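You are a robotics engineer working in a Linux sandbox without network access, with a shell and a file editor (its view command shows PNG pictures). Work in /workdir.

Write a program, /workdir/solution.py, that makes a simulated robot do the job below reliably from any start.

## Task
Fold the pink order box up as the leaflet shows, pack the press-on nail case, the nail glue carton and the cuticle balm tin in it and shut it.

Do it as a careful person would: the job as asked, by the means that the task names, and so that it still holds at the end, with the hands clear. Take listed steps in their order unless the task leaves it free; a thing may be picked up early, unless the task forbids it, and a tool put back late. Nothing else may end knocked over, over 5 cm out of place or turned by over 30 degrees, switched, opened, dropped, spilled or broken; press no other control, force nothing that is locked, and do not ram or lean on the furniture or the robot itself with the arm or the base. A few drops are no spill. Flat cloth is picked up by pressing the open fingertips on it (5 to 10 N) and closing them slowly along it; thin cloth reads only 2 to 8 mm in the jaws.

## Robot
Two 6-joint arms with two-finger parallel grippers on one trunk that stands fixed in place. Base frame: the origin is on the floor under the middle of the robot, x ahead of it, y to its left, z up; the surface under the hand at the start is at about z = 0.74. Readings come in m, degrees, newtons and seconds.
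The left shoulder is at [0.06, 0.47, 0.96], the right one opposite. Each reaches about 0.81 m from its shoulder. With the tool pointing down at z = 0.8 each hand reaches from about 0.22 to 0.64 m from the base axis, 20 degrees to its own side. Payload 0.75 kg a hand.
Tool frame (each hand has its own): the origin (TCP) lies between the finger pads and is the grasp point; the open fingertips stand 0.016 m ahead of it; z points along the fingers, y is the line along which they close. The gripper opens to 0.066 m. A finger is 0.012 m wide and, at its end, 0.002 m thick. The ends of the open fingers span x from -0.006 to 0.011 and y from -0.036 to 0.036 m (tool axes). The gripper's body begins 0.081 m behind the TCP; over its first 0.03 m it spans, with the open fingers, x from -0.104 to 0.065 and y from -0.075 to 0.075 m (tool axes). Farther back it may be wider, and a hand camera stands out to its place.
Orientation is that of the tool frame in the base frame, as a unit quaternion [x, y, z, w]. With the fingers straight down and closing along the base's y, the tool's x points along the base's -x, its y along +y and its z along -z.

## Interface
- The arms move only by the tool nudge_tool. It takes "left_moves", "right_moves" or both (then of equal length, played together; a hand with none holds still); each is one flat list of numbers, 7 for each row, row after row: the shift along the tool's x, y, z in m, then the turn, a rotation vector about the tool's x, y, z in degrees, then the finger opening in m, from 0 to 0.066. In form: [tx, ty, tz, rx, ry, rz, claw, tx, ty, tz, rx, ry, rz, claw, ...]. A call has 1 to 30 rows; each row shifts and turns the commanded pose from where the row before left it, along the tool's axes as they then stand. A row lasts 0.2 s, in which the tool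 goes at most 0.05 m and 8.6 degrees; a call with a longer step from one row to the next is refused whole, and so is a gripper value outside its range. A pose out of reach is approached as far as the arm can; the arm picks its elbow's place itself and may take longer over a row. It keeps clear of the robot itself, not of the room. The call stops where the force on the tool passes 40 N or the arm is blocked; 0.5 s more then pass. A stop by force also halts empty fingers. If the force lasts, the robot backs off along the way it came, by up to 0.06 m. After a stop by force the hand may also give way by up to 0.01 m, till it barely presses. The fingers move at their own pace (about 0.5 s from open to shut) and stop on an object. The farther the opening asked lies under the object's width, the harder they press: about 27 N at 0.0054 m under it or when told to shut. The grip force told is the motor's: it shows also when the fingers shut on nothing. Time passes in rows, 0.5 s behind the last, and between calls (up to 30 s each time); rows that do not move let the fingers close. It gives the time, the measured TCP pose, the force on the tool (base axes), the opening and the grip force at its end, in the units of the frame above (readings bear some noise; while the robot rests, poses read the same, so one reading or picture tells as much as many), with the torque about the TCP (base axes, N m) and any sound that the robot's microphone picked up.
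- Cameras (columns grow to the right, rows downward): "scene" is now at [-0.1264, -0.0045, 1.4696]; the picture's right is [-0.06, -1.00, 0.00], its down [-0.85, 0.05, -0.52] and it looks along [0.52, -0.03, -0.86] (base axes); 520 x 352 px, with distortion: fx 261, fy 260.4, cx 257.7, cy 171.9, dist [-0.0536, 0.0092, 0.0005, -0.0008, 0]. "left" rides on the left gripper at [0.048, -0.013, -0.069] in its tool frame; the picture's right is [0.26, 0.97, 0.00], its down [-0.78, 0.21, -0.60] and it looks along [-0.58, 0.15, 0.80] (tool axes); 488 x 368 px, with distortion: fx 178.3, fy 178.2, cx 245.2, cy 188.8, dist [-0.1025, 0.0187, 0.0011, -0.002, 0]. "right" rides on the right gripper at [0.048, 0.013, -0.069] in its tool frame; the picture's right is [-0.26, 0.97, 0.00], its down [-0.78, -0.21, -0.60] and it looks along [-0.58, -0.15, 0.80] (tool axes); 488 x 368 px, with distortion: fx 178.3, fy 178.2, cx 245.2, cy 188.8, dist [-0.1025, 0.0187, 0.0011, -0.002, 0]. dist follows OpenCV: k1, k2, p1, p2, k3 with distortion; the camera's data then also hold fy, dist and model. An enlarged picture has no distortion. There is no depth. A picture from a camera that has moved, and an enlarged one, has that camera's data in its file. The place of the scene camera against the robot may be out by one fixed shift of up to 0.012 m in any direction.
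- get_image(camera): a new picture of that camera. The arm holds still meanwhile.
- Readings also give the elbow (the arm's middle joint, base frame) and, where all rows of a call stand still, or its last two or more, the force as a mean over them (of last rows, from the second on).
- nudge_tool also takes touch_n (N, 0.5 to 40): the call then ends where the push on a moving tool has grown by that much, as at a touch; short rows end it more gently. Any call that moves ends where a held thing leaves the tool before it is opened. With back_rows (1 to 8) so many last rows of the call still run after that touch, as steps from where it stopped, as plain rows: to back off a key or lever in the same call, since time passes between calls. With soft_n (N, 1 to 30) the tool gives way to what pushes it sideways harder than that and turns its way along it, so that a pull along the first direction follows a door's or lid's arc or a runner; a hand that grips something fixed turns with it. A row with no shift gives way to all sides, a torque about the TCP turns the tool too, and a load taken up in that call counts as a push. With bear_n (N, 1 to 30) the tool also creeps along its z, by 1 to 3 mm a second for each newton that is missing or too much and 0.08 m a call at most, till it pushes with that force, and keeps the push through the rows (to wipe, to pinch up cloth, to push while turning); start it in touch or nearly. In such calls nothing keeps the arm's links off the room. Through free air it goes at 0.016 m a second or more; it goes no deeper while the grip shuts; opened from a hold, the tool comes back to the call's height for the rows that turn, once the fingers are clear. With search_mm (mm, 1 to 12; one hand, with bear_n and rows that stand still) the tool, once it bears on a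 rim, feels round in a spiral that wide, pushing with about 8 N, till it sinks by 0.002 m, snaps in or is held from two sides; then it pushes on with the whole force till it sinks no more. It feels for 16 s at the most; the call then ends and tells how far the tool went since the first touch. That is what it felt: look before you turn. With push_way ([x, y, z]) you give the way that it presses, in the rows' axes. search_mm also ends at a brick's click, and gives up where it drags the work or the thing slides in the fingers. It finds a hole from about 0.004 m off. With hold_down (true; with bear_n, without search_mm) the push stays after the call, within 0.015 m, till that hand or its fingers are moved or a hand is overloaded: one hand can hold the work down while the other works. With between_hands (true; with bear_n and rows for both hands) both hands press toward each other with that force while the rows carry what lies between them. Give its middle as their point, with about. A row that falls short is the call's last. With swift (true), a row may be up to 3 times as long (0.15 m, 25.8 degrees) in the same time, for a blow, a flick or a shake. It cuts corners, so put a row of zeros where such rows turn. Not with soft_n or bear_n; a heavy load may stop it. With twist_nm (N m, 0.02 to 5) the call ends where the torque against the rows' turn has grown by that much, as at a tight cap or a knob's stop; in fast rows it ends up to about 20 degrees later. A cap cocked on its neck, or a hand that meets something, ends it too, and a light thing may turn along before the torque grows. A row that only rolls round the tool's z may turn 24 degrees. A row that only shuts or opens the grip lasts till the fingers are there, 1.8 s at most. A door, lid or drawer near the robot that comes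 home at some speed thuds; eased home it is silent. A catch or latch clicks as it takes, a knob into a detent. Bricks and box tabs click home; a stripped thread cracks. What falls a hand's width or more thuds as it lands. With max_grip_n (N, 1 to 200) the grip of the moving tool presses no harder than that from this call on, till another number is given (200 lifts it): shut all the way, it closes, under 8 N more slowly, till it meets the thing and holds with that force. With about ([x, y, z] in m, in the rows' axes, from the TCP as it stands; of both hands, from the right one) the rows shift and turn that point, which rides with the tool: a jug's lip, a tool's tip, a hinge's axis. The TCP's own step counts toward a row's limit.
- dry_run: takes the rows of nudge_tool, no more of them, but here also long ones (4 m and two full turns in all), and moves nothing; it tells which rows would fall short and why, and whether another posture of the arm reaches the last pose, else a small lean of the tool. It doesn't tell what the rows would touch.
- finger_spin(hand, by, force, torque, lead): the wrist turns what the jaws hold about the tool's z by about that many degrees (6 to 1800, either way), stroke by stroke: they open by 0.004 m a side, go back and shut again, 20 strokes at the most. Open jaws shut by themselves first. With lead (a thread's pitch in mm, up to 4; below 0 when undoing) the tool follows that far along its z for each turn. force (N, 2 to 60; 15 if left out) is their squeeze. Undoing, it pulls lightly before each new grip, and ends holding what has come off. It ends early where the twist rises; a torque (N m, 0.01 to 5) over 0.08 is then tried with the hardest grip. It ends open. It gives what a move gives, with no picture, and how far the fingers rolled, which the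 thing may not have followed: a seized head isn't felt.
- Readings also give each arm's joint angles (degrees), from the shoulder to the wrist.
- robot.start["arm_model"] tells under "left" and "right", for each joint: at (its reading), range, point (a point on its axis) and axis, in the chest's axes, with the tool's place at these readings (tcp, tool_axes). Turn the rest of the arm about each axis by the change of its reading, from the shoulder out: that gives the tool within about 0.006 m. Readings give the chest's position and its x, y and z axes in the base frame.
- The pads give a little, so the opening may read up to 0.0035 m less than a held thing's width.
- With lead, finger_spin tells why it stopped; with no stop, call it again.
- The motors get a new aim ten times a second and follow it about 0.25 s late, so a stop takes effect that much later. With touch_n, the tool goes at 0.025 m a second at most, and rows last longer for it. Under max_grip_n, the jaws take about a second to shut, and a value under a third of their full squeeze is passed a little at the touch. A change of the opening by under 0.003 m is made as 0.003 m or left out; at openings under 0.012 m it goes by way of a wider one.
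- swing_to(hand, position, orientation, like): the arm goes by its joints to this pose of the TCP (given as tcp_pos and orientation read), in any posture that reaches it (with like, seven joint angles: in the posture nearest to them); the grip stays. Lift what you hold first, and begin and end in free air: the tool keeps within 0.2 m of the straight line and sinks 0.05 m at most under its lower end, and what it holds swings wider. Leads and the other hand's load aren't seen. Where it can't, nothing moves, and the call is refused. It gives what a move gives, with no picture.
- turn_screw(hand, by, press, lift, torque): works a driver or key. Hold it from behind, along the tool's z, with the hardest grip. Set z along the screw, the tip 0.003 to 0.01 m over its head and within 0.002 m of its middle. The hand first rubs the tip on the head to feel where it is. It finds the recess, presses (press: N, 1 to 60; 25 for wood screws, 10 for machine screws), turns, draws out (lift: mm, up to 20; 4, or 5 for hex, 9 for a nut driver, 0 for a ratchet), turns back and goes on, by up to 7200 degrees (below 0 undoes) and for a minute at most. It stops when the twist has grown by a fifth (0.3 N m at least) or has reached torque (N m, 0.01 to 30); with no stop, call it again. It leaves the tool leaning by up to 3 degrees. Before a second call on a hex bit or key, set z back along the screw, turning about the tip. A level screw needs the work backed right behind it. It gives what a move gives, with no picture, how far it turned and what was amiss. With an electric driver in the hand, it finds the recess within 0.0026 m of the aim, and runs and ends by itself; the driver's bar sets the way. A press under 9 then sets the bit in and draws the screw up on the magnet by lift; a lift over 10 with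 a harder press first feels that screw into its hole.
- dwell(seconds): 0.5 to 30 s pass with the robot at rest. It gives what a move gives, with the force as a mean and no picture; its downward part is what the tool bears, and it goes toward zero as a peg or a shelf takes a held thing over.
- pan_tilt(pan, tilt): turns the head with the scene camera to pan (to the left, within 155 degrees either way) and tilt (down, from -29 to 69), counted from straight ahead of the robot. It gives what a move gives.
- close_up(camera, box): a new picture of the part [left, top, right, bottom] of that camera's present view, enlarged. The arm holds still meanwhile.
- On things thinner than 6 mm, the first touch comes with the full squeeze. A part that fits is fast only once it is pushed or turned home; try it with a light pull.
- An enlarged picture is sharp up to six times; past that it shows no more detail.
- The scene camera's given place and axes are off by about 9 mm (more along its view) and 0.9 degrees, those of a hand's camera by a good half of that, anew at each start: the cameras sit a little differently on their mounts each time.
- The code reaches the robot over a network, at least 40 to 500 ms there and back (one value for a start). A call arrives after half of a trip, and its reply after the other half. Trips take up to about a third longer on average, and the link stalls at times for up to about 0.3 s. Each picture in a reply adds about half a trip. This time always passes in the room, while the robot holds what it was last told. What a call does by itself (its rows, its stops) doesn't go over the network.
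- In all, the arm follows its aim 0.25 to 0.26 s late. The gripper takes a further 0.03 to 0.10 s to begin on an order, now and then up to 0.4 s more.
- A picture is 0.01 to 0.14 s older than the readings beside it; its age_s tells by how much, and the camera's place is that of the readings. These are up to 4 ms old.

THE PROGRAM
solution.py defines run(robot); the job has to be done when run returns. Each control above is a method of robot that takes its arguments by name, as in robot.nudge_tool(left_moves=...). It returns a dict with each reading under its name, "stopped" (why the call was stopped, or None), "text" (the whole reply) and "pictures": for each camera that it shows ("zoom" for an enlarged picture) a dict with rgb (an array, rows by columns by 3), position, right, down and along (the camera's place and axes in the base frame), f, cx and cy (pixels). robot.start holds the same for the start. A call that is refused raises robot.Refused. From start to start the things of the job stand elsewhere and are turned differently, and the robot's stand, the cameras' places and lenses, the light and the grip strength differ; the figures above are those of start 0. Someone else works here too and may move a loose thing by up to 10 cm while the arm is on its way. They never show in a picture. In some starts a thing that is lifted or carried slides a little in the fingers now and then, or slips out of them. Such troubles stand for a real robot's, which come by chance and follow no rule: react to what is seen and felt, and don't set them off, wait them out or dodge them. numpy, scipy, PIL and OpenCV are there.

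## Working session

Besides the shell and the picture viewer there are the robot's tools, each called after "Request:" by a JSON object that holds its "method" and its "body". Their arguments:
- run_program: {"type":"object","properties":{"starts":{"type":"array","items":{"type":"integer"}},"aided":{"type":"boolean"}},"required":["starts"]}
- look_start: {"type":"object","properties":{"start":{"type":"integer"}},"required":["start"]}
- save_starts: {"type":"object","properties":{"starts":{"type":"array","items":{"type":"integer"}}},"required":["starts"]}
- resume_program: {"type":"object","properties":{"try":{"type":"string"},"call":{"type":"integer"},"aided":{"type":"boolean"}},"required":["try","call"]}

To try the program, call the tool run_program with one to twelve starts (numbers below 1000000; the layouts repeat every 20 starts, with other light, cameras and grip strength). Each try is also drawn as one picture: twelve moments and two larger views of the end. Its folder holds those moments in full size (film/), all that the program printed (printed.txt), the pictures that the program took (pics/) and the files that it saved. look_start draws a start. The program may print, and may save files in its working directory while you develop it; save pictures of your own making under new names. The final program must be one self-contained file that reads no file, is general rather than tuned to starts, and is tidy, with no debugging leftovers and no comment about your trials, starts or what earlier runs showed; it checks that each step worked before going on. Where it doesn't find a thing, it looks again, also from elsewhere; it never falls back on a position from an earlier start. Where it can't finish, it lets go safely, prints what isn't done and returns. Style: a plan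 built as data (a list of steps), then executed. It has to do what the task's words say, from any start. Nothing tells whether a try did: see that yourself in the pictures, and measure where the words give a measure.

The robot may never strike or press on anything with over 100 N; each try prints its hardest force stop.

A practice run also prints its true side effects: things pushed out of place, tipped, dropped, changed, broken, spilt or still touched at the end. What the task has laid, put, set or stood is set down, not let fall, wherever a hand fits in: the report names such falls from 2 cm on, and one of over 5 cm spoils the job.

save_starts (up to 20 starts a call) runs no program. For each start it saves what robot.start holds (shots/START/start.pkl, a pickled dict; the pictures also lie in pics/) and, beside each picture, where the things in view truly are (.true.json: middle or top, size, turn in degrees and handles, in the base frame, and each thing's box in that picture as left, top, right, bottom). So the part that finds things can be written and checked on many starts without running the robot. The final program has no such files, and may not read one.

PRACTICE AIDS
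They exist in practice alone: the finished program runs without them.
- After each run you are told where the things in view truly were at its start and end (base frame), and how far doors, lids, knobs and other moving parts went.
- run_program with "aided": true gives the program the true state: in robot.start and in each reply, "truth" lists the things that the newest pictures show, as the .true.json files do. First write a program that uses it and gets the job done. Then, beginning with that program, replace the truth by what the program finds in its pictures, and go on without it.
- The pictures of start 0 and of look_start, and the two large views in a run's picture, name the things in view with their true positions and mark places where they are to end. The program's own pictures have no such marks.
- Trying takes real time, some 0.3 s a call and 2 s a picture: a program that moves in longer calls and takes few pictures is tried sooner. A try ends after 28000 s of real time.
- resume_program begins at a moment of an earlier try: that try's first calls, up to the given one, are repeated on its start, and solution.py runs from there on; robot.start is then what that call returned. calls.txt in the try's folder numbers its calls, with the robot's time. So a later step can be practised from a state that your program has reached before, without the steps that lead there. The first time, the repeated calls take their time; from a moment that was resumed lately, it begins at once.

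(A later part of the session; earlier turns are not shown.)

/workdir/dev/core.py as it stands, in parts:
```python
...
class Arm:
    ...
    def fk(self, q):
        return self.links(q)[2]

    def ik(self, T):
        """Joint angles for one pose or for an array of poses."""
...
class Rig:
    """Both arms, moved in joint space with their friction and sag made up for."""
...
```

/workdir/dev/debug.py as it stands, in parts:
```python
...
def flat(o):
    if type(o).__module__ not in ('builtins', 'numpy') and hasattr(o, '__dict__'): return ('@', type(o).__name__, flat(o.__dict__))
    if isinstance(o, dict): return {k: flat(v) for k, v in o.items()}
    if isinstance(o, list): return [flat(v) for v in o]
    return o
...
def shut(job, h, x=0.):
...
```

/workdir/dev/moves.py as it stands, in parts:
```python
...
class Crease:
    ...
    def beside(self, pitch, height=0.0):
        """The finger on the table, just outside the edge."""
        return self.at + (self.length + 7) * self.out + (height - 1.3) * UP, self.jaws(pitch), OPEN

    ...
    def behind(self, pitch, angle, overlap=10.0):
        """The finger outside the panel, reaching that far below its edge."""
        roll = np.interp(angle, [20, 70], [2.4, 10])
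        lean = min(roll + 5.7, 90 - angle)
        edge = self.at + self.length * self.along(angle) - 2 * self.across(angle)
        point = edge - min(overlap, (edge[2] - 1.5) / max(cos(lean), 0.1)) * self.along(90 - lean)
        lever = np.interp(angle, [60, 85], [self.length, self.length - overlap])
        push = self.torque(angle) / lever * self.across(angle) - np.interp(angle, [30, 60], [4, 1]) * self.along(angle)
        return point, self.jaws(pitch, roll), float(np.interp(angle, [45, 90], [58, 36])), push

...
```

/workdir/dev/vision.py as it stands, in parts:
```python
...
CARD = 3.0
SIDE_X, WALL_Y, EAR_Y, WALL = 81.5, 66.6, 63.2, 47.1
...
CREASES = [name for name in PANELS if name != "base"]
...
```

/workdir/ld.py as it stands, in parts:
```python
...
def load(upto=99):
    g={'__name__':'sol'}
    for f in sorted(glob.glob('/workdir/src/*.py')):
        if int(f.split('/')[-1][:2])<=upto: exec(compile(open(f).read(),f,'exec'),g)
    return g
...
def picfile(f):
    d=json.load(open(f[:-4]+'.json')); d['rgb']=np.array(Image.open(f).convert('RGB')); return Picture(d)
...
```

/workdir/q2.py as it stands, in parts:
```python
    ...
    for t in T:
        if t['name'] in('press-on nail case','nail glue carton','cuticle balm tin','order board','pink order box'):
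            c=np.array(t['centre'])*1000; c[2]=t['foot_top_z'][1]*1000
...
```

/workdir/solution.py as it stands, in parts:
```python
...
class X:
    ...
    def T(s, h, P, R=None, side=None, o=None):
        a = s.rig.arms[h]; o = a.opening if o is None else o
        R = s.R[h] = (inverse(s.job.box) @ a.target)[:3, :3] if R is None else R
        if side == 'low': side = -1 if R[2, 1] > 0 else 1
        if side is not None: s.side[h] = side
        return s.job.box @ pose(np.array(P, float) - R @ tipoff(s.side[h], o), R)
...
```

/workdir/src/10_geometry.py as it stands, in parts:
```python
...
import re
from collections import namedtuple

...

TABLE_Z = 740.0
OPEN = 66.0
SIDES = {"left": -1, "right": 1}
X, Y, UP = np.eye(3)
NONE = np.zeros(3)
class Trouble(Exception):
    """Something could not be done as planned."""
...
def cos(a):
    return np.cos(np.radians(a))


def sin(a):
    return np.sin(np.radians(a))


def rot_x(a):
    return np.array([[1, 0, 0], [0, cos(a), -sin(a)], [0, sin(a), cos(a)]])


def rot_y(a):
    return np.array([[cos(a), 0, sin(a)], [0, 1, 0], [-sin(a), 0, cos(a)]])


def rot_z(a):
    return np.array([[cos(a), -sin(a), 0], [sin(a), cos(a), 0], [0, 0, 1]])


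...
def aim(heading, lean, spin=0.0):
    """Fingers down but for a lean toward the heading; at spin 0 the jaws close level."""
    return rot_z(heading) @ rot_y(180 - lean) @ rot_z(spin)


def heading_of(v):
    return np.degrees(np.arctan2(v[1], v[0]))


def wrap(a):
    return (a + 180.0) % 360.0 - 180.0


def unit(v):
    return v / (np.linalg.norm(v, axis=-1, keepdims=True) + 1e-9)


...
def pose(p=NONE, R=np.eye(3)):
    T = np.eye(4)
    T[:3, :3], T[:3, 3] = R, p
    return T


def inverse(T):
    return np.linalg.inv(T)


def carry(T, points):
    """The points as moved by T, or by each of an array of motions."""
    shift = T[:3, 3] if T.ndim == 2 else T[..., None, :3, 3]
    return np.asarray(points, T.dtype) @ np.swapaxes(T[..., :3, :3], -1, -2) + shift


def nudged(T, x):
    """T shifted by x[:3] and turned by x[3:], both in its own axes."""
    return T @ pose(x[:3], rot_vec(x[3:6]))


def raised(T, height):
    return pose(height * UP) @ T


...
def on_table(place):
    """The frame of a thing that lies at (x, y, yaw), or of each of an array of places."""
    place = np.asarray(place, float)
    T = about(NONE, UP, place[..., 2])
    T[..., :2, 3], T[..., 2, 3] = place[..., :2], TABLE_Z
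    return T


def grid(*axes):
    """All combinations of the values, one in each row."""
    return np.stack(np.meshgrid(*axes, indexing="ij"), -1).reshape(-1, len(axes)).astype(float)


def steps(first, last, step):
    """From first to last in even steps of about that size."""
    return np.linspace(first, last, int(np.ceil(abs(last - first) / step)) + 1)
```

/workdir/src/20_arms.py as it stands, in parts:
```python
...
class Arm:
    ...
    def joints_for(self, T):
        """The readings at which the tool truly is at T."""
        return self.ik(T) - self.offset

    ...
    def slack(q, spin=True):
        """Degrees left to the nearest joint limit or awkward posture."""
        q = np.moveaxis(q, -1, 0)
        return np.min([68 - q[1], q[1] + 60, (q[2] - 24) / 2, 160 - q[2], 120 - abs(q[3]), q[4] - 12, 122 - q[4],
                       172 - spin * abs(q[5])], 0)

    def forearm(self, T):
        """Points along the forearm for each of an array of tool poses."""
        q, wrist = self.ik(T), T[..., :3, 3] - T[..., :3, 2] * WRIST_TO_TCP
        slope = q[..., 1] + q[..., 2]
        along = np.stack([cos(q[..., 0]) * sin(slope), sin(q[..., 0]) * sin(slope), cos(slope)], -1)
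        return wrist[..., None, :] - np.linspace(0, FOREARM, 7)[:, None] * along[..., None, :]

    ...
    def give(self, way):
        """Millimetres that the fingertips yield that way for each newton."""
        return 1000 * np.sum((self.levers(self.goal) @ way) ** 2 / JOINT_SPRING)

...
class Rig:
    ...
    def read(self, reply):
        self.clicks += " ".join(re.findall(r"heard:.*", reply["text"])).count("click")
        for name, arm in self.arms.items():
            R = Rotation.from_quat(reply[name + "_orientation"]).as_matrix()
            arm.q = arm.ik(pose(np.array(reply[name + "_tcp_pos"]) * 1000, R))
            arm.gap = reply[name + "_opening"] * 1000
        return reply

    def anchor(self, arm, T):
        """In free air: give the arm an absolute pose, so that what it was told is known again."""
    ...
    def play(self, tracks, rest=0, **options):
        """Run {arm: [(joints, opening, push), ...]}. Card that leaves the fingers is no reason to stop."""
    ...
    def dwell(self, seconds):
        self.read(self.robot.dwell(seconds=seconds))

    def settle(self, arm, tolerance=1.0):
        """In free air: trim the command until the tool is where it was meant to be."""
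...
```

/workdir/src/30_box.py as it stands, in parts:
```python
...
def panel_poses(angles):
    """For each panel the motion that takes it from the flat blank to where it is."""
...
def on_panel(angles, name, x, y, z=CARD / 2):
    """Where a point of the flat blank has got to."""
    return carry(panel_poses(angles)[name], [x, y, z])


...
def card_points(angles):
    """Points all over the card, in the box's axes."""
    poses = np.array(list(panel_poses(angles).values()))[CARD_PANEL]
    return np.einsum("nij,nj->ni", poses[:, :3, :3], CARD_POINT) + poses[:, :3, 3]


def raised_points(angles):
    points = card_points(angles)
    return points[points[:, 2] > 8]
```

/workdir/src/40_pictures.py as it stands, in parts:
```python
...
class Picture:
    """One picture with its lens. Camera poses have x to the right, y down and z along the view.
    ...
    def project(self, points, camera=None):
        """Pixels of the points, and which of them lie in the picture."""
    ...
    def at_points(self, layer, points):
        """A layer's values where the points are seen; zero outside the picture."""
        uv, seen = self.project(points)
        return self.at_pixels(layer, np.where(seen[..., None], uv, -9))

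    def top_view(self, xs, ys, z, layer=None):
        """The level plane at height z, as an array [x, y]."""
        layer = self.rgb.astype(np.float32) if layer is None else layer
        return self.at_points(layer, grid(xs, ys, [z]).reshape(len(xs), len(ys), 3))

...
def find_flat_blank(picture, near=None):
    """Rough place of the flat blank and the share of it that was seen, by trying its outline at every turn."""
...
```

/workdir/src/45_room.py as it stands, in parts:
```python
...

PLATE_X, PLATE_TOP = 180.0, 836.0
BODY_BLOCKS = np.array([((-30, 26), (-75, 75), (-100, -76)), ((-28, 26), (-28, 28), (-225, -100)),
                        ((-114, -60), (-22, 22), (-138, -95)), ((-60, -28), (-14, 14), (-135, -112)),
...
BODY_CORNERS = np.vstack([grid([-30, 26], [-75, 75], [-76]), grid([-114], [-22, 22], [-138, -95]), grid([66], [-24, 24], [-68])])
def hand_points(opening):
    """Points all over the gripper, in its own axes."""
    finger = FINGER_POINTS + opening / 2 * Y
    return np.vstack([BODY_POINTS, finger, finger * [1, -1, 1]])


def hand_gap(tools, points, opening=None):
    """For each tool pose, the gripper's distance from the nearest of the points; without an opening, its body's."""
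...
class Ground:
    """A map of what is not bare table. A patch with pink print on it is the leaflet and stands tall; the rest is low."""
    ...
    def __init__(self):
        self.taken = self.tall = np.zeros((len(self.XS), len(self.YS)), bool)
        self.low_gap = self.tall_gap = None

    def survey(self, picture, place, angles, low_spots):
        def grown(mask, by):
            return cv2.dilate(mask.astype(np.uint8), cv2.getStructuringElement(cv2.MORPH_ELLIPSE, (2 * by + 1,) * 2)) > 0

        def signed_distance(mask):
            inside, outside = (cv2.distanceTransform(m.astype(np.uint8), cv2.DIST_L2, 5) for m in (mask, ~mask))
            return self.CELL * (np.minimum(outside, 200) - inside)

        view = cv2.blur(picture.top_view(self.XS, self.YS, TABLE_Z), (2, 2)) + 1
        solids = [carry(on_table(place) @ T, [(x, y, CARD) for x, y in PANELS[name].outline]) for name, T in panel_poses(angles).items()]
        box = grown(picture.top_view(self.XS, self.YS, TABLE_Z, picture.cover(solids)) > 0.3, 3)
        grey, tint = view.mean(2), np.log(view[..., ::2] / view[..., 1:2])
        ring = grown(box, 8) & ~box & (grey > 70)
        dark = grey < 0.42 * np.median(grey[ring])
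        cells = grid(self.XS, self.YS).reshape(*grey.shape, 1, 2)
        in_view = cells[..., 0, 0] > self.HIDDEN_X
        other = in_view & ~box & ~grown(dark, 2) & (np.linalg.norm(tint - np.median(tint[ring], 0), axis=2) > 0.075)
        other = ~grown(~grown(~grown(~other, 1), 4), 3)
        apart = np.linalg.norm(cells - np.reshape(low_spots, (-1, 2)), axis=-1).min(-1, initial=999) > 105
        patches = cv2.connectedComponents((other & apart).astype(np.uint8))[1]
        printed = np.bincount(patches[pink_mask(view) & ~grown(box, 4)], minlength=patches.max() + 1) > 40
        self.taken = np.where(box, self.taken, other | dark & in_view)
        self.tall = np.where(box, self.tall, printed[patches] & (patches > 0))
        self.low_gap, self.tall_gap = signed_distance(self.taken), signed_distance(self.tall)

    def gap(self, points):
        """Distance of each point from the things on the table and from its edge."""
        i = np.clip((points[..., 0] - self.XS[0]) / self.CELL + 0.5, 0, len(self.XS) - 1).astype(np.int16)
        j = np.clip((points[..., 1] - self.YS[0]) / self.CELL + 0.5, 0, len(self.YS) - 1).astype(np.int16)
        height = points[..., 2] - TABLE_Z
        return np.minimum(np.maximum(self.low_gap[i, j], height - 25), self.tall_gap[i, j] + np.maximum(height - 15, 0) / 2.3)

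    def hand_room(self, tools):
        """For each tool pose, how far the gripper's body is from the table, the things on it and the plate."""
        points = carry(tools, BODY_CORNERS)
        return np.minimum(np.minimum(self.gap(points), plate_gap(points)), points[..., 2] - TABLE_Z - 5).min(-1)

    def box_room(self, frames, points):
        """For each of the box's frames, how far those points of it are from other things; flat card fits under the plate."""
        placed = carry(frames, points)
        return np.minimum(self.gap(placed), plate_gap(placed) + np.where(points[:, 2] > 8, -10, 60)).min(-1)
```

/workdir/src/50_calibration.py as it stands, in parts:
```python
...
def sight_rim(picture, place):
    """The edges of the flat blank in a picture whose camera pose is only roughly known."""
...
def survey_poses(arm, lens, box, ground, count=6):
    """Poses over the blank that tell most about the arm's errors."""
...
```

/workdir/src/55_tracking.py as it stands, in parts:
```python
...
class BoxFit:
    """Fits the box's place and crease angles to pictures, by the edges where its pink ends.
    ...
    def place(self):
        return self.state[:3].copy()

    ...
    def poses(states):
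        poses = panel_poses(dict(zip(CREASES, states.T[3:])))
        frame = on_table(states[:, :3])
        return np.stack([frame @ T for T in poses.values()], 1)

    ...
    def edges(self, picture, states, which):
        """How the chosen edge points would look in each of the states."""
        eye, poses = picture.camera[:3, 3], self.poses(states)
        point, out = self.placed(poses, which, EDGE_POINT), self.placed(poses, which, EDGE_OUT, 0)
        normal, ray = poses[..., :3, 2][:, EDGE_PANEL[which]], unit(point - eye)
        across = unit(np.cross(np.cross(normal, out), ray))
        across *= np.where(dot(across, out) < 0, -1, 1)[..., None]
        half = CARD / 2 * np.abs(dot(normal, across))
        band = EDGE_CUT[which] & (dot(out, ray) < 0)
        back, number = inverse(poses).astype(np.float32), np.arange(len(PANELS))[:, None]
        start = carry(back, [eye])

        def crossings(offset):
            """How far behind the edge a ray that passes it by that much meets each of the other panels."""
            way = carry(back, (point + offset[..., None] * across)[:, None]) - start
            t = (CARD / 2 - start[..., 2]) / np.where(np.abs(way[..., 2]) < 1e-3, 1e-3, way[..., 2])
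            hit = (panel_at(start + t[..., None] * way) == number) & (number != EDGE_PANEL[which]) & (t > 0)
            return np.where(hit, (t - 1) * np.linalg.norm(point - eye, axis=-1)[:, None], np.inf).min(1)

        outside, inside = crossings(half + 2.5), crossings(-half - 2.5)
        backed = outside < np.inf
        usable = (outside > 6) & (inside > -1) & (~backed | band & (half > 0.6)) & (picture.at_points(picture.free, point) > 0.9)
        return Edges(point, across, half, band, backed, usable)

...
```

View /workdir/v/a.png

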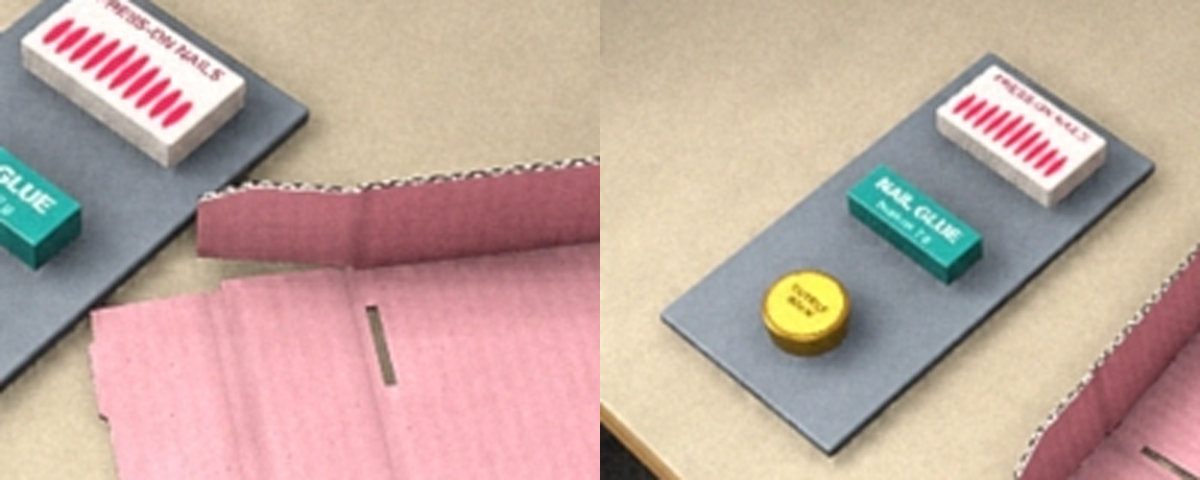

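```bash
cd /workdir && grep -E "SEE|hold|work" runs/064_start5/printed.txt | cut -c1-200 | head -8; grep -E "SEE|hold|work" runs/052_start5/printed.txt | cut -c1-160 | head -7; grep -E "hold|work" runs/051_start5/printed.txt | cut -c1-160 | head -3
python3 - <<'E'
s=open('src/40_pictures.py').read()
s=s.replace('''    def top_view(self''','''    def shows(self, points):
        """Which of the points are in the picture and hidden neither by an arm nor by the robot's plate."""
        eye = self.camera[:3, 3]
        at_plate = points[..., 0] + (eye[0] - points[..., 0]) * np.clip((PLATE_TOP - points[..., 2]) / (eye[2] - points[..., 2]), 0, 1)
        return (self.at_points(self.free, points) > 0.9) & (at_plate > PLATE_X)

    def top_view(self''')
open('src/40_pictures.py','w').write(s)
s=open('src/55_tracking.py').read().replace("(picture.at_points(picture.free, point) > 0.9)","picture.shows(point)")
open('src/55_tracking.py','w').write(s)
s=open('src/45_room.py').read().replace("PLATE_X, PLATE_TOP = 180.0, 836.0\n","")
s=s.replace("        other = in_view & ~box & ~grown(dark, 2) & (np.linalg.norm(tint - np.median(tint[ring], 0), axis=2) > 0.075)","        other = in_view & ~box & ~grown(dark, 2) & (np.linalg.norm(tint - np.median(tint[ring], 0), axis=2) > 0.075)")
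open('src/45_room.py','w').write(s)
s=open('src/10_geometry.py').read().replace("TABLE_Z = 740.0\n","TABLE_Z = 740.0\nPLATE_X, PLATE_TOP = 180.0, 836.0\n")
open('src/10_geometry.py','w').write(s)
E
cat > src/58_articles.py <<'E'
# ---------------------------------------------------------------- the articles

ARTICLE_HEIGHT, BOARD_HEIGHT = 17.0, 8.0
Article = namedtuple("Article", "name length width hue least mark depth slot")
Found = namedtuple("Found", "place floor score")

# hue weighs red, green and blue; mark is the outline of what has that hue, depth how far down that reaches.
ARTICLES = [
    Article("press-on nail case", 80, 45, (1, -1, 0), 0.27, grid([-32, 32], [-15, 5]), 0.0, (-32, 2, 90)),
    Article("nail glue carton", 70, 26, (-1, 0.5, 0.5), 0.5, grid([-35, 35], [-13, 13]), ARTICLE_HEIGHT, (32, 23, 0)),
    Article("cuticle balm tin", 42, 42, (0.3, 0.7, -1), 0.62, [21 * rot_z(a)[:2, 0] for a in range(0, 360, 20)], ARTICLE_HEIGHT, (31, -21, 0))]


def match_article(picture, article, middle, reach, floor, step):
    """The best place for the article within reach of the middle, if it stood that far above the table."""
    top, half = TABLE_Z + floor + ARTICLE_HEIGHT, int(68 / step)
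    around = np.arange(-half - int(reach / step), half + int(reach / step) + 1) * step
    view = picture.top_view(middle[0] + around, middle[1] + around, top)
    blurred = cv2.GaussianBlur(view, (0, 0), (1.0 if article.depth else 2.5) / step)
    hue = blurred @ np.array(article.hue, np.float32) / np.maximum(blurred.mean(2), 35)
    votes, eye = np.clip((hue - article.least) / 0.15, -1, 1), picture.camera[:3, 3]
    foot = (eye[:2] - middle[:2]) * article.depth / (eye[2] - top)
    best = Found(None, floor, 0.0)
    for yaw in np.arange(0, 180 if article.depth else 360, 2 * step) if article.length > article.width else [0]:
        corners = np.array(article.mark) @ rot_z(yaw)[:2, :2].T
        outline = np.round((np.vstack([corners, corners + foot])[:, ::-1] / step + half) * 16).astype(np.int32)
        shape = cv2.fillConvexPoly(np.zeros((2 * half + 1,) * 2, np.float32), cv2.convexHull(outline), 1.0, shift=4)
        rim = cv2.dilate(shape, cv2.getStructuringElement(cv2.MORPH_ELLIPSE, (2 * int(7 / step) + 1,) * 2)) - shape
        score = cv2.matchTemplate(votes, (shape / shape.sum() - rim / rim.sum()) / 2, cv2.TM_CCORR)
        i, j = np.unravel_index(score.argmax(), score.shape)
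        if score[i, j] > best.score:
            best = Found(np.array([middle[0] + around[i + half], middle[1] + around[j + half], yaw]), floor, float(score[i, j]))
    return best


def face_article(picture, article, found):
    """The place of an article whose print was found, from the edges of its top."""
    half = np.array([article.length, article.width, 0]) / 2
    out = np.repeat([X, -X, Y, -Y], 9, 0)
    points = out * half + np.cross(UP, out) * half * np.tile(np.linspace(-0.8, 0.8, 9), 4)[:, None]
    points[:, 2] = found.floor + ARTICLE_HEIGHT
    nearby = on_table(found.place) @ on_table(grid(steps(-5, 5, 1), steps(-12, 12, 1), steps(-4, 4, 1)))
    nearby[:, 2, 3] = TABLE_Z
    green = picture.rgb[..., 1].astype(np.float32)
    contrast = picture.at_points(green, carry(nearby, points - 1.5 * out)) - picture.at_points(green, carry(nearby, points + 1.5 * out))
    best = nearby[np.clip(contrast, -30, 60).sum(1).argmax()]
    return found._replace(place=np.r_[best[:2, 3], heading_of(best[:, 0])])


def stands_on_board(picture, place):
    """The board is bluish and the table is not."""
    ring = carry(on_table(place), [52 * rot_z(a)[:, 0] for a in range(0, 360, 10)])
    red, _, blue = picture.at_points(picture.rgb.astype(np.float32), ring[None])[0].T
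    return np.mean(blue > 0.98 * red) > 0.4
E
cat > q.py <<'E'
from ld import *
for n in range(20):
    st=pickle.load(open(f'shots/{n}/start.pkl','rb')); p=Picture(st['pictures']['scene']); T={t['name']:t for t in json.load(open(f'shots/{n}/pics/000_scene.true.json'))['things']}
    row=[]; t0=time.time()
    for a in ARTICLES:
        f=match_article(p,a,np.array([480,0.]),480,8,3.); t=T.get(a.name)
        g=match_article(p,a,f.place,12,8,1.5)
        row.append('%.2f %.2f %s b%d'%(f.score,g.score,np.r_[g.place[:2]-np.array(t['centre'][:2])*1000,(g.place[2]-t['yaw']+90)%180-90].round(0) if t else None,stands_on_board(p,g.place)))
    print(n,' | '.join(row),'%.1f'%(time.time()-t0))
fix=pickle.load(open('runs/040_start5/ck_364.pkl','rb'))[2]['scene_fix']
for f in ('039_start5/pics/246_zoom.png','039_start5/pics/271_zoom.png','045_start5/pics/516_zoom.png'):
    p=picfile('runs/'+f); p.camera=nudged(p.given,fix)
    for a,t in zip(ARTICLES,((509,-4),(450,50),(394,100))):
        g=match_article(p,a,np.array(t)+[-3.,2],20,8,1.); h=face_article(p,a,g) if not a.depth else g
        print(a.name,'%.2f'%g.score,g.place-[*t,0]+[6.3,0,0],h.place-[*t,0]+[6.3,0,0])
E
python3 q.py
```

```text
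   work (0, 0) [ 36. 117.]
   SEE 535 scene box [0.321, -0.109, 0.741] -158.0 tilt 0; lid flap 102.9; inner wall 97.5; front wall 89.4; wall top 81.6; lid 25.4; left side 88.8; right front ear 89.6; left back ear 90.2; right si
   SEE 538 scene lid flap 58.8; lid 34.1; back wall 42.8; right back ear 89.9
   SEE 541 scene lid 28.6; back wall 24.1
   work (0, 0) [22. 42.]
   top hold (-25, 60, 38, 315) slack,other,walls,plate [20. 25. 25. 73.]
  hold err [0. 0. 0.] rot [0. 0. 0.] F [-3. 13. -3.] gap 0.0
   SEE 554 scene box [0.299, -0.053, 0.743] -158.0 tilt 1; lid 30.7; back wall 31.2
   work (0, 0) [30. 89.]
   SEE 478 right box [0.321, -0.11, 0.741] -157.0 tilt 0; lid flap 1.4; inner wall 97.5; front wall 89.4; wall top 81.5; left front ear 89.6; lid 29.7; left sid
   SEE 480 right lid flap 2.6; lid 43.5; back wall 35.9
   SEE 482 right lid flap 5.2; lid 55.8; back wall 75.2
   SEE 484 scene box [0.321, -0.109, 0.741] -157.0 tilt 0
   SEE 487 scene box [0.321, -0.11, 0.741] -157.0 tilt 0; lid flap 1.5; lid 29.9; back wall 38.9
   work (0, 0) [24. 89.]
   hold ((0, 0), 40, 32, 150) slack,other,walls,plate,low [ 6. 27.  2. 80. 37.]
  hold err [-1.4 -0.1  3.5] rot [ 0.1 -0.2 -0.3] F [  2. -11.  20.] gap 0.0
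0 0.72 0.71 [24. -5. -1.] b1 | 0.71 0.73 [27. -6. -1.] b1 | 0.71 0.73 [ 26.  -6. -40.] b1 0.3
1 0.70 0.70 [-4. 10. -4.] b1 | 0.70 0.74 [4. 4. 2.] b1 | 0.70 0.76 [  3.   6. -46.] b1 0.2
2 0.72 0.75 [-10.   8.  -1.] b1 | 0.74 0.78 [-6.  6. -1.] b1 | 0.62 0.67 [ -9.   6. -49.] b1 0.2
3 0.71 0.70 [8. 4. 1.] b1 | 0.74 0.76 [10.  2.  1.] b1 | 0.64 0.69 [  8.   2. -38.] b1 0.2
4 0.71 0.71 [-8. 14. -1.] b1 | 0.71 0.75 [-3. 12.  2.] b1 | 0.70 0.74 [ -2.  13. -40.] b1 0.2
5 0.71 0.72 [ 1. 37. -3.] b1 | 0.63 0.67 [12. 28.  0.] b1 | 0.49 0.53 [  8.  26. -48.] b1 0.2
6 0.74 0.73 [-25.   4.  -1.] b1 | 0.74 0.80 [-14.  -6.  -1.] b1 | 0.67 0.74 [-16.  -6. -43.] b1 0.2
7 0.69 0.68 [-8.  2.  0.] b1 | 0.71 0.75 [ 2. -5. -3.] b1 | 0.72 0.78 [  2.  -4. -51.] b1 0.2
8 0.70 0.67 [18.  4.  1.] b1 | 0.78 0.79 [24. -5.  1.] b1 | 0.74 0.77 [ 24.  -4. -35.] b1 0.2
9 0.71 0.70 [ 8. -9.  0.] b1 | 0.77 0.80 [ 13. -10.   0.] b1 | 0.69 0.75 [ 10.  -9. -39.] b1 0.2
10 0.75 0.75 [-6. 10.  2.] b1 | 0.78 0.81 [ 2.  2. -1.] b1 | 0.71 0.76 [  0.   2. -40.] b1 0.2
11 0.64 0.63 [ 1. -8.  0.] b1 | 0.60 0.61 [  4. -11.   0.] b1 | 0.76 0.78 [ 12.  -9. -39.] b1 0.2
12 0.75 0.75 [15. 14.  1.] b1 | 0.85 0.81 [23.  4.  4.] b1 | 0.67 0.72 [ 20.   4. -41.] b1 0.2
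13 0.72 0.73 [-2. 17. -1.] b1 | 0.82 0.80 [6. 7. 2.] b1 | 0.62 0.68 [  6.   7. -37.] b1 0.2
14 0.71 0.74 [-32.   6.   1.] b1 | 0.65 0.69 [-26.   4.   1.] b1 | 0.59 0.66 [-28.  -1. -53.] b1 0.2
15 0.65 0.66 [-21.  12.  -1.] b1 | 0.70 0.74 [-14.  13.  -1.] b1 | 0.73 0.79 [-14.  12. -49.] b1 0.2
16 0.72 0.72 [-1.  8. -2.] b1 | 0.74 0.79 [10.  0.  1.] b1 | 0.70 0.76 [  8.  -1. -44.] b1 0.2
17 0.56 0.55 [19. 37.  1.] b1 | 0.71 0.73 [28. 27.  1.] b1 | 0.76 0.81 [ 30.  28. -47.] b1 0.2
18 0.65 0.64 [-7. -1. -4.] b1 | 0.71 0.74 [ 7. -8. -1.] b1 | 0.65 0.72 [  7.  -8. -58.] b1 0.3
19 0.68 0.72 [-6. -3.  2.] b1 | 0.72 0.75 [-2. -4. -1.] b1 | 0.65 0.72 [-4. -6. 89.] b1 0.3
press-on nail case 0.75 [-7.7  7.  44. ] [ 0.7 -0.2 48. ]
nail glue carton 0.75 [ 3.3 -1.  46. ] [ 3.3 -1.  46. ]
cuticle balm tin 0.69 [ 1.3 -1.   0. ] [ 1.3 -1.   0. ]
press-on nail case 0.74 [-7.7  7.  44. ] [ 1.4 -0.9 48. ]
nail glue carton 0.75 [ 3.3 -1.  46. ] [ 3.3 -1.  46. ]
cuticle balm tin 0.70 [ 1.3 -1.   0. ] [ 1.3 -1.   0. ]
press-on nail case 0.77 [ -0.7   0.  226. ] [   1.4   -0.7 -133. ]
nail glue carton 0.76 [ 3.3 -1.  46. ] [ 3.3 -1.  46. ]
cuticle balm tin 0.75 [ 1.3 -1.   0. ] [ 1.3 -1.   0. ]
```

```bash
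cd /workdir && sed -i 's/grid(\[-32, 32\], \[-15, 5\])/grid([-32, 32], [-10, 10])/; s/np.arange(0, 180 if article.depth else 360, 2 \* step)/np.arange(0, 180, 2 * step)/' src/58_articles.py && cat > src/60_hands.py <<'E'
# ---------------------------------------------------------------- a hand at work

# A waypoint's frame lies between the ends of the fingers and is given in the box's axes, as is its push.
# angles holds the creases that are bent meanwhile. A hand can take each frame in two ways, half a turn apart.
Waypoint = namedtuple("Waypoint", "frame opening push angles", defaults=(NONE, {}))
FLIPS = np.array([pose(-TIP), pose(R=rot_z(180)) @ pose(-TIP)])


def jaws(heading, roll=0.0, pitch=0.0):
    """Fingers down, closing along the heading; roll lifts the front finger, which is the one on the heading's side."""
    return rot_z(heading) @ rot_y(-roll) @ rot_x(pitch) @ np.array([[0, 1, 0], [1, 0, 0], [0, 0, -1.0]])


def by_rear_finger(point, R, opening, push=NONE, angles=None):
    """The waypoint that puts the lowest corner of the rear fingertip at the point."""
    corner = [-np.clip(100 * R[2, 0], -5, 5), -opening / 2 - 0.6, 0]
    return Waypoint(pose(point - R @ corner, R), opening, push, angles or {})


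def pinch(angles, name, point, heading, opening=0.0, back=0.0):
    """A pinch on a panel. The point and the way the fingers point are given as on the flat blank."""
    fingers = rot_z(heading)[:, 0]
    frame = pose(np.r_[point, CARD / 2][:3] - back * fingers, np.stack([np.cross(UP, fingers), UP, fingers], 1))
    return Waypoint(panel_poses(angles)[name] @ frame, opening, NONE, angles)


def aside(waypoint, shift, **changes):
    """The waypoint shifted, with no push."""
    return waypoint._replace(frame=pose(shift) @ waypoint.frame, **{"push": NONE, **changes})


class Hand:
    """An arm at work on the box. The arm that holds the box meanwhile takes up half of its sideways push."""

    def __init__(self, job, arm, flip=0, holder=None):
        self.job, self.rig, self.arm, self.flip, self.holder = job, job.rig, arm, flip, holder

    def tool(self, waypoint):
        return self.job.box @ waypoint.frame @ FLIPS[self.flip]

    def miss(self, waypoint):
        """From the rear fingertip to where it should be."""
        frame = inverse(self.job.box) @ self.arm.tool @ inverse(FLIPS[self.flip])
        return carry(waypoint.frame, -waypoint.opening / 2 * Y) - carry(frame, -self.arm.gap / 2 * Y)

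    def hop(self, waypoint, load=()):
        self.job.hop(self.arm, self.tool(waypoint), waypoint.opening, load)

    def go(self, *waypoints, speed=60.0, rest=0, settle=False):
        axes, holder = self.job.box[:3, :3], self.holder
        track = self.rig.track(self.arm, [(self.tool(w), w.opening, axes @ w.push) for w in waypoints], speed)
        tracks = {self.arm: track}
        if holder:
            tracks[holder] = [(holder.goal, 0.0, np.r_[-0.5 * push[:2], holder.push[2]]) for _, _, push in track]
        self.rig.play(tracks, rest)
        if settle:
            self.rig.settle(self.arm)

    def follow(self, waypoints, most=12.0):
        """Along the waypoints against a load: the push is raised until the fingertip keeps up."""
        extra = 0.0
        self.go(waypoints[0], speed=30, rest=1)
        for before, waypoint in zip(waypoints, waypoints[1:]):
            way = unit(self.miss(waypoint) - self.miss(before))
            for _ in range(4):
                self.go(waypoint._replace(push=waypoint.push + extra * way), speed=30)
                miss = self.miss(waypoint)
                if np.linalg.norm(miss) > 20:
                    raise Trouble(f"the {self.arm.name} finger slipped or stuck")
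                extra = np.clip(extra + 0.7 * (miss @ way) / self.arm.give(self.job.box[:3, :3] @ way), -4, most)
                if miss @ way < (1 if waypoint is waypoints[-1] else 4):
                    break

    def take(self, thinnest, thickest, force=200):
        """Shut the fingers on something of about that thickness."""
        if not thinnest < self.rig.grip(self.arm, 0, max_grip_n=force) < thickest:
            raise Trouble(f"the {self.arm.name} hand closed to {self.arm.gap:.1f} mm")
E
cat > src/65_tasks.py <<'E'
# ---------------------------------------------------------------- tasks

PITCHES = (0, 8, -8, 16, -16, 24, -24)
SPINS = np.array([pose(R=rot_z(spin)) for spin in range(0, 360, 30)])


def holds_on_flat(spots):
    """Frames for shut fingers that press on flat card, as an array [spot and lean, spin]."""
    leans = [(0, 0)] + [(heading, lean) for lean in (14, 24, 32, 39) for heading in range(0, 360, 24)]
    return np.array([pose([*spot, CARD], aim(*lean)) for spot in spots for lean in leans])[:, None] @ SPINS


def holds_on_front_wall():
    """Frames for shut fingers that press on the finished front wall from in front, their tips lying along it."""
    frames = [by_rear_finger(np.array([x, -63.0, 49.0]), aim(heading, lean, spin - heading + 90), 0).frame
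              for x in (-30, 0, 30) for lean in (32, 38, 45) for heading in range(30, 151, 15)
              for spin in (-135, -112, -90, -68, -45, 45, 68, 90, 112, 135)]
    return np.reshape(frames, (-1, 10, 4, 4))


class Task:
    """One piece of work. Each of its styles is a tuple of arguments for way and perform, led by a pitch or tilt.

    way lists the key waypoints, from the first in free air to the last. chains names the creases that may change,
    and outcome the angles that they should have afterwards."""

    styles, holds, hold_force, chains, outcome = [(pitch,) for pitch in PITCHES], None, 0.0, (), {}
    among_walls = False

    def __init__(self, name, job):
        self.name, self.job, self.angles = name, job, dict(job.angles)

    def way(self, *style):
        raise NotImplementedError

    def fetch(self, *style):
        """Waypoints in the robot's axes that come before the way."""
        return []

    def perform(self, hand, *style):
        raise NotImplementedError


class Hinge:
    """A panel that starts out flat, seen in the plane across its crease. The rear finger works on it from outside."""

    def __init__(self, name, at, heading, length, stiffness, pitch):
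        self.name, self.heading, self.length, self.stiffness, self.pitch = name, heading, length, stiffness, pitch
        self.out, self.at = rot_z(heading)[:, 0], np.array([*at, CARD / 2])

    def along(self, angle):
        return self.out * cos(angle) + UP * sin(angle)

    def resistance(self, angle, lever):
        return self.stiffness * min(angle, 8.4 + 0.4 * angle) / lever * self.along(angle + 90)

    def beside(self, height=0.0, push=NONE):
        """The finger on the table, just outside the edge."""
        point = self.at + (self.length + 7) * self.out + (height - 1.3) * UP
        return by_rear_finger(point, jaws(self.heading + 180, 2.4, self.pitch), OPEN, push)

    def on_edge(self, angle, squeeze):
        point = self.at + (self.length + 0.6) * self.along(angle) - 1.2 * self.along(angle + 90)
        push = self.resistance(angle, self.length) - squeeze * self.along(0.7 * angle)
        return by_rear_finger(point, jaws(self.heading + 180, 2.4, self.pitch), 58.0, push)

    def behind(self, angle, overlap=10.0):
        """The finger outside the panel, reaching that far below its edge."""
        roll = np.interp(angle, [20, 70], [2.4, 10])
        lean = min(roll + 5.7, 90 - angle)
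        edge = self.at + self.length * self.along(angle) - 2 * self.along(angle + 90)
        point = edge - min(overlap, (edge[2] - 1.5) / max(cos(lean), 0.1)) * self.along(90 - lean)
        push = self.resistance(angle, self.length - np.interp(angle, [60, 85], [0, overlap]))
        return by_rear_finger(point, jaws(self.heading + 180, roll, self.pitch), np.interp(angle, [45, 90], [58, 36]),
                              push - np.interp(angle, [30, 60], [4, 1]) * self.along(angle), {self.name: angle})

    def lift(self, hand, squeeze, top=42):
        """Press on the cut edge and raise it by friction until the crease takes a set."""
        hand.go(self.beside(8), settle=True)
        hand.go(self.beside(0, -6 * UP), speed=30, rest=1)
        self.at = self.at - np.clip(hand.miss(self.beside())[2], -4, 4) * UP
        touch = self.on_edge(0, squeeze)
        hand.go(touch._replace(push=touch.push - 2 * UP), speed=30, rest=3)
        hand.follow([self.on_edge(angle, squeeze) for angle in steps(0, top, 7)])
        hand.go(self.on_edge(0.8 * top, 3), self.on_edge(0.55 * top, 3), aside(self.on_edge(0.45 * top, 0), 3 * self.out, opening=OPEN))


class RaiseSide(Task):
    """Lift a side's edge, then push the side well past upright, so that it springs back to upright."""

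    styles = [(pitch, y) for pitch in PITCHES for y in (-35, 0, 35)]
    holds, hold_force = holds_on_flat(grid([-30, 0, 30], [-48, -24, 24, 48])), 17.0

    def __init__(self, job, side):
        super().__init__(side + " side", job)
        self.sign, self.ears = SIDES[side], (side + " front ear", side + " back ear")
        self.chains = [{self.name: (0, 110), self.ears[0]: (-50, 10)}, {self.ears[1]: (-50, 10)}]
        self.outcome = {self.name: 89.0, **dict.fromkeys(self.ears, -20.0)}
        self.top = job.overfold(self.name, 149, 90, 160)

    def hinge(self, pitch, y):
        return Hinge(self.name, (self.sign * SIDE_X, y), 90 - 90 * self.sign, WALL, 4.0, pitch)

    def way(self, *style):
        hinge, first = self.hinge(*style), self.angles[self.name]
        start = hinge.beside() if first < 30 else hinge.behind(first - 16)
        sweep = [hinge.behind(angle) for angle in np.linspace(max(first, 40), self.top, 4)]
        return [aside(start, 65 * UP), start, *sweep, aside(hinge.behind(72), 55 * UP, angles=self.outcome)]

    def perform(self, hand, *style):
        job, hinge = self.job, self.hinge(*style)
        for squeeze in (9, 11, 13):
            if job.angles[self.name] < 8:
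                hinge = self.hinge(*style)
                hinge.lift(hand, squeeze)
                hand.go(hinge.beside(30))
                job.observe([{self.name: (0, 40)}], {self.name: 12.0}, hand.arm)
        first = job.angles[self.name]
        if first < 8:
            raise Trouble("its edge could not be lifted")
        hand.go(hinge.beside(2.5) if first < 30 else aside(hinge.behind(first - 16), NONE), settle=True)
        hand.follow([hinge.behind(angle) for angle in steps(first, self.top, 10)])
        job.overfolded[self.name] = self.top
        hand.rig.dwell(30)
        hand.go(*(aside(hinge.behind(angle), NONE, opening=36.0) for angle in steps(self.top - 10, 72, 10)))


class Twist(Task):
    """Pinch a small panel, turn it well past square, and bring it back to square."""

    def __init__(self, name, job, point, top, wait, posture):
        super().__init__(name, job)
        self.point, self.wait, self.posture = point, wait, posture
        self.top = 90 if self.angles[name] > 90 else job.overfold(name, top, 91, 166)
        self.outcome = {name: 90.0, **posture}

    def heading(self, tilt):
        raise NotImplementedError

    def at(self, angle, tilt, opening=0.0, back=0.0):
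        return pinch({**self.angles, **self.posture, self.name: angle}, self.name, self.point, self.heading(tilt), opening, back)

    def start(self, tilt, back=0.0):
        return pinch(self.angles, self.name, self.point, self.heading(tilt), 28.0, back)

    def way(self, tilt):
        turn = [self.at(angle, tilt) for angle in np.linspace(self.angles[self.name], self.top, 7)]
        return [self.start(tilt, 45), *turn, self.at(90, tilt, 20.0, 45)]

    def perform(self, hand, tilt):
        hand.go(self.start(tilt, 20), settle=True)
        hand.go(self.start(tilt), rest=1)
        hand.take(0.8, 7)
        hand.go(*(self.at(angle, tilt) for angle in steps(self.angles[self.name], self.top, 5.5)), rest=1)
        self.job.overfolded[self.name] = self.top
        hand.rig.dwell(self.wait)
        hand.go(*(self.at(angle, tilt) for angle in steps(self.top, 90, 5.5)), rest=1)
        hand.rig.grip(hand.arm, 20)


class TurnEar(Twist):
    styles = [(0,)]
    holds, hold_force = holds_on_flat(np.vstack([grid([-50, 0, 50], [-145, -35, 35, 150]), [(0, -95), (0, 95)]])), 12.0

    def __init__(self, job, side, end):
        self.sign, wall = SIDES[side], side + " side"
        point = (self.sign * (SIDE_X + 33), (EAR_Y + 40) * (1 if end == "back" else -1))
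        super().__init__(f"{side} {end} ear", job, point, 157, 10, {wall: min(job.angles[wall], 89.0)})
        self.chains = [{wall: (75, 100), self.name: (-50, 125)}]

    def heading(self, tilt):
        return 90 + 90 * self.sign


class TurnWing(Twist):
    styles = [(27,), (35,)]
    holds, hold_force = holds_on_flat(grid([-40, 0, 40], [-25, 0, 20])), 12.0

    def __init__(self, job, side):
        self.sign = SIDES[side]
        super().__init__(side + " wing", job, (self.sign * (WING_X + 31), 206), 153, 30, {})
        self.chains = [LID_CHAIN, {self.name: (-20, 125)}]

    def heading(self, tilt):
        return -90 - self.sign * tilt


LID_CHAIN = {"back": (-3, 95), "lid": (-3, 100)}


class BuildFront(Task):
    """Crease the wall top, raise the front wall, roll the inner wall over the ears and press its tabs home.

    The rows give the rear fingertip's y and z, the roll, the opening and the push along y and z."""

    CURL = [(-161, 3, 2.4, 66, 4, 0), (-155, 13, 5, 66, 4, 1), (-147, 25, 8, 66, 4, 1), (-137, 37, 8, 66, 3, 1),
            (-122, 48, 5, 66, 2, 1), (-105, 55, 2.4, 66, 2, 0), (-92, 52, 2.4, 66, 2, -1), (-85, 46, 2.4, 66, 1, -1)]
    UNCURL = [(-100, 58, 2.4, 66), (-135, 55, 10, 66)]
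    UNDER = [(-130, 20, 18, 66), (-122, 4, 18, 66)]
    RAISE = [(-114, 4, 18, 66, 4, 0), (-111, 9, 18, 66, 4, 4), (-106, 16, 21, 66, 4, 5), (-100, 23, 24, 66, 4, 5),
             (-92, 29, 27, 66, 5, 4), (-84, 34, 30, 66, 6, 3), (-76, 37, 33, 66, 7, 1), (-68.1, 39, 36, 66, 8, -1)]
    ROLL = [(-68.1, 39, 36, 47, 8, -1), (-68.1, 29, 30, 47, 8, -4), (-68.1, 26, 19, 45, 7, -5), (-68.1, 24, 8, 42, 5, -5),
            (-68.1, 20, 2, 36, 3, -4), (-68.1, 14.5, 0, 28, 2, -3), (-68.1, 11.5, 0, 19, 0, -2), (-68.1, 10.5, 0, 9, 0, 0)]

    holds, hold_force = holds_on_flat(grid([-50, 0, 50], [20, 38])), 17.0
    chains = [{"front": (-3, 100), "top": (-3, 112), "inner": (-5, 112)}]
    outcome = {"front": 89.4, "top": 81.6, "inner": 97.5, **{name: 89.5 for name in CREASES if "side" in name or "front ear" in name}}

    @staticmethod
    def rows(rows, pitch):
        return [by_rear_finger(np.array([0, y, z]), jaws(90, roll, pitch), opening, np.array([0, *(push or (0, 0))], float))
                for y, z, roll, opening, *push in rows]

    @staticmethod
    def hinge(pitch):
        return Hinge("top", (0, -114), -90, 49.8, 4.0, pitch)

    def way(self, pitch):
        edge, work = self.hinge(pitch).beside(), self.rows(self.CURL[3::2] + self.UNDER[1:] + self.RAISE[3::4] + self.ROLL[1::3], pitch)
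        work[-2] = work[-2]._replace(angles={"front": 90, "top": 90, "inner": 10})
        return [aside(edge, 70 * UP), edge, *work, aside(work[-1], 75 * UP, angles=self.outcome)]

    def perform(self, hand, pitch):
        if self.job.angles["top"] < 35:
            self.curl(hand, pitch)
        hand.go(*self.rows(self.UNCURL[1:] + self.UNDER, pitch), settle=True)
        hand.go(*self.rows(self.RAISE, pitch), speed=40, rest=2)
        hand.go(*self.rows(self.ROLL[:1], pitch), rest=2)
        hand.go(*self.rows(self.ROLL[1:], pitch), speed=30)
        for height in (11, 9, 8, 8, 8):
            if hand.rig.grip(hand.arm, 0, max_grip_n=200) < 11:
                break
            hand.go(*self.rows([(-70, height, 0, min(hand.arm.gap + 7, 32), 2, -3)], pitch), rest=4)
            hand.go(*(w._replace(opening=0.0) for w in self.rows([(-68.1, height, 0, 9)], pitch)))
        else:
            raise Trouble("the inner wall did not come down")
        self.press(hand, pitch)

    def curl(self, hand, pitch):
        job = self.job
        for squeeze in (7, 9, 11):
            if self.edge_height() < 7:
                self.hinge(pitch).lift(hand, squeeze)
                hand.go(self.hinge(pitch).beside(30))
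                job.observe([{"top": (-3, 40), "inner": (-3, 40)}], {"top": 5.0, "inner": 5.0}, hand.arm)
        if self.edge_height() < 7:
            raise Trouble("its edge could not be lifted")
        hand.go(self.hinge(pitch).beside(3), settle=True)
        hand.go(*self.rows(self.CURL, pitch), rest=1)
        hand.rig.dwell(10)
        hand.go(*self.rows(self.UNCURL, pitch))
        job.observe(self.chains, {"front": 8.0, "top": 55.0, "inner": 12.0}, hand.arm)
        if job.angles["top"] < 35:
            raise Trouble("the wall top was not creased")

    def edge_height(self):
        return on_panel(self.job.angles, "inner", 0, -163.8, 0)[2]

    def press(self, hand, pitch):
        clear, over = self.rows([(-76, 17, 0, 26), (-76, 68, 0, 26)], pitch)
        hand.go(clear, rest=3)
        hand.go(over)
        on_top = self.rows([(-63.8, 50, 0, 0)], pitch)[0]
        hand.go(aside(on_top, 18 * UP), rest=2)
        hand.go(aside(on_top, 8 * UP), settle=True)
        clicks = hand.rig.clicks
        for force in (6, 11, 16, 20):
            if hand.rig.clicks < clicks + 2:
                hand.go(on_top._replace(push=-force * UP), speed=30, rest=3)
        hand.go(on_top, aside(on_top, 20 * UP))


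def lid_shape(turn, rest):
    """How back wall, lid and flap share a turn of the flap's edge, starting from their angles at rest."""
    shares = {"back": 0.535, "lid": 0.385, "flap": 0.08}
    first = sum(rest[name] for name in shares)
    return {name: share * turn + np.clip(1 - (turn - first) / 70, 0, 1) * (rest[name] - share * first) for name, share in shares.items()}


class LiftLid(Task):
    """Press on the flap's cut edge and raise it by friction, until there is room for a finger under it."""

    styles = [(pitch, x) for pitch in PITCHES for x in (-35, 0, 35)]
    holds, hold_force = holds_on_flat(grid([-40, 0, 40], [-20, 10, 40])), 14.0
    chains, outcome = [LID_CHAIN, {"flap": (-5, 30)}], {"back": 2.0, "lid": 7.0}

    def at(self, turn, pitch, x, squeeze=0.0, drop=0.0):
        shape = lid_shape(turn, dict.fromkeys(self.angles, 0.0))
        edge = on_panel(shape, "flap", x, EDGE_Y + 0.6, 0.3)
        chord = unit(edge - [x, WALL_Y, CARD / 2])
        push = -squeeze * chord + min(0.02 * turn, 0.5) * np.cross(X, chord)
        return by_rear_finger(edge - drop * UP, jaws(-90, 2.4, pitch), 62.0, push, shape)

    def way(self, *style):
        beside = aside(self.at(0, *style), 7 * Y)
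        return [aside(beside, 60 * UP), beside, self.at(46, *style), aside(beside, 60 * UP)]

    def perform(self, hand, *style):
        beside = self.way(*style)[1]
        hand.go(aside(beside, 8 * UP), settle=True)
        hand.go(beside._replace(push=-5 * UP), speed=30, rest=1)
        grasp = (*style, 4.0 + self.job.failures[self.name], np.clip(hand.miss(beside)[2], -4, 4))
        touch = self.at(0, *grasp)
        hand.go(touch._replace(push=touch.push - 2 * UP), speed=30, rest=3)
        hand.go(*(self.at(turn, *grasp) for turn in (1, 2, 4, 8, 12, 16, 20)), speed=30)
        hand.go(*(self.at(turn, *grasp) for turn in steps(23, 46, 3)), speed=50, rest=10)
        hand.go(*(aside(self.at(turn, *style), 2 * Y) for turn in (40, 32, 24)), aside(self.at(20, *style), 15 * Y))


class RaiseLid(Task):
    """Push the lid over the box from under the flap's edge, until it stays up by itself."""

    styles = LiftLid.styles
    holds, hold_force = holds_on_front_wall(), 9.0
    chains, outcome, TOP = LiftLid.chains, {"back": 38.0, "lid": 29.0, "flap": 1.0}, 138

    def at(self, turn, pitch, x):
        shape = lid_shape(turn, self.angles)
        edge = on_panel(shape, "flap", x, EDGE_Y + 0.6, 0.3)
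        chord, roll = unit(edge - [x, WALL_Y, CARD / 2]), np.interp(turn, [15, 70], [26, 2.4])
        lean = min(roll + 5.7, 90 - turn)
        point = edge - min(24, (edge[2] - 2.5) / max(cos(lean), 0.1)) * np.array([0, sin(lean), cos(lean)])
        push = np.interp(turn, [0, 140], [0.3, 1.3]) * np.cross(X, chord) - np.interp(turn, [60, 80], [1.2, 0]) * chord
        return by_rear_finger(point, jaws(-90, roll, pitch), 62.0, push, shape)

    def way(self, *style):
        first = sum(self.angles[name] for name in self.outcome)
        sweep = [self.at(turn, *style) for turn in np.linspace(first, self.TOP, 6)]
        return [aside(sweep[0], [0, 25, 60]), aside(sweep[0], [0, 14, 2]), *sweep[1:],
                aside(self.at(52, *style), [0, 20, 45], angles=self.outcome)]

    def perform(self, hand, *style):
        first = sum(self.angles[name] for name in self.outcome)
        hand.go(self.way(*style)[1], settle=True)
        hand.go(self.at(first, *style), speed=30, rest=1)
        hand.go(*(self.at(turn, *style) for turn in steps(first, self.TOP, 4)))
        hand.rig.dwell(30)
        hand.go(*(aside(self.at(turn, *style), NONE) for turn in steps(self.TOP - 8, 52, 9)), aside(self.at(52, *style), 20 * Y), speed=90)


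class BendFlap(Task):
    """Crease the flap only so far that it will spring against the front wall and keep the lid shut."""

    styles = LiftLid.styles
    holds, hold_force = TurnWing.holds, 12.0
    chains, outcome, TOP = [LID_CHAIN, {"flap": (-5, 110)}], {"back": 25.0, "lid": 28.0, "flap": 57.0}, 103

    def at(self, flap, turn, pitch, x, opening=0.0, back=0.0):
        share = turn / (self.angles["back"] + self.angles["lid"])
        angles = {**self.angles, "back": self.angles["back"] * share, "lid": self.angles["lid"] * share, "flap": flap}
        return pinch(angles, "flap", (x, FLAP_Y + 22), pitch - 90, opening, back)

    def way(self, *style):
        flap, turn, wanted = self.angles["flap"], self.angles["back"] + self.angles["lid"], self.outcome["flap"]
        top = self.TOP if flap < wanted else wanted - 4
        bend = [self.at(flap + (top - flap) * t, turn + (35 - turn) * t, *style) for t in steps(0, 1, 0.2)]
        return [self.at(flap, turn, *style, 30.0, 50), *bend, self.at(wanted, 60, *style), self.at(wanted, 60, *style, 30.0, 45)]

    def perform(self, hand, *style):
        _, grasp, *bend, release, _ = self.way(*style)
        hand.go(grasp._replace(opening=30.0), settle=True)
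        hand.take(0.8, 7)
        hand.go(*bend, rest=1)
        hand.rig.dwell(3)
        hand.go(release, rest=1)
        hand.rig.grip(hand.arm, 30)


class Pack(Task):
    """Take an article by its long sides and set it down in its place on the floor of the box."""

    among_walls, GRIP, CARRY_Z = True, 8.0, 66.0

    def __init__(self, job, article):
        super().__init__(article.name, job)
        self.article, self.found = article, job.found[article.name]
        turns = range(0, 180, 30) if article.length == article.width else [0]
        self.styles = [(pitch, turn, end) for pitch in (0, 12, -12, 22, -22, 30, -30) for turn in turns for end in (0, 180)]

    def grasp(self, place, floor, pitch, play):
        R = jaws(place[2] + 90, 0, pitch)
        return Waypoint(pose([*place[:2], floor + 4 + 5 * abs(sin(pitch))] + 4 * R[:, 2] * [1, 1, 0], R), min(OPEN, self.article.width + play))

    def fetch(self, pitch, turn, end):
        grasp = self.grasp(self.found.place + [0, 0, turn], TABLE_Z + self.found.floor, pitch, 22)
        return [aside(grasp, (self.CARRY_Z - self.found.floor) * UP), grasp]

    def way(self, pitch, turn, end):
        put = self.grasp(np.add(self.article.slot, [0, 0, end]), CARD, pitch, 8)
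        return [aside(put, self.CARRY_Z * UP), put, aside(put, self.CARRY_Z * UP)]

    def perform(self, hand, *style):
        article = self.article
        over, grasp = (w._replace(frame=inverse(self.job.box) @ w.frame) for w in self.fetch(*style))
        hand.go(aside(grasp, 22 * UP), settle=True)
        hand.go(grasp, speed=40, rest=1, settle=True)
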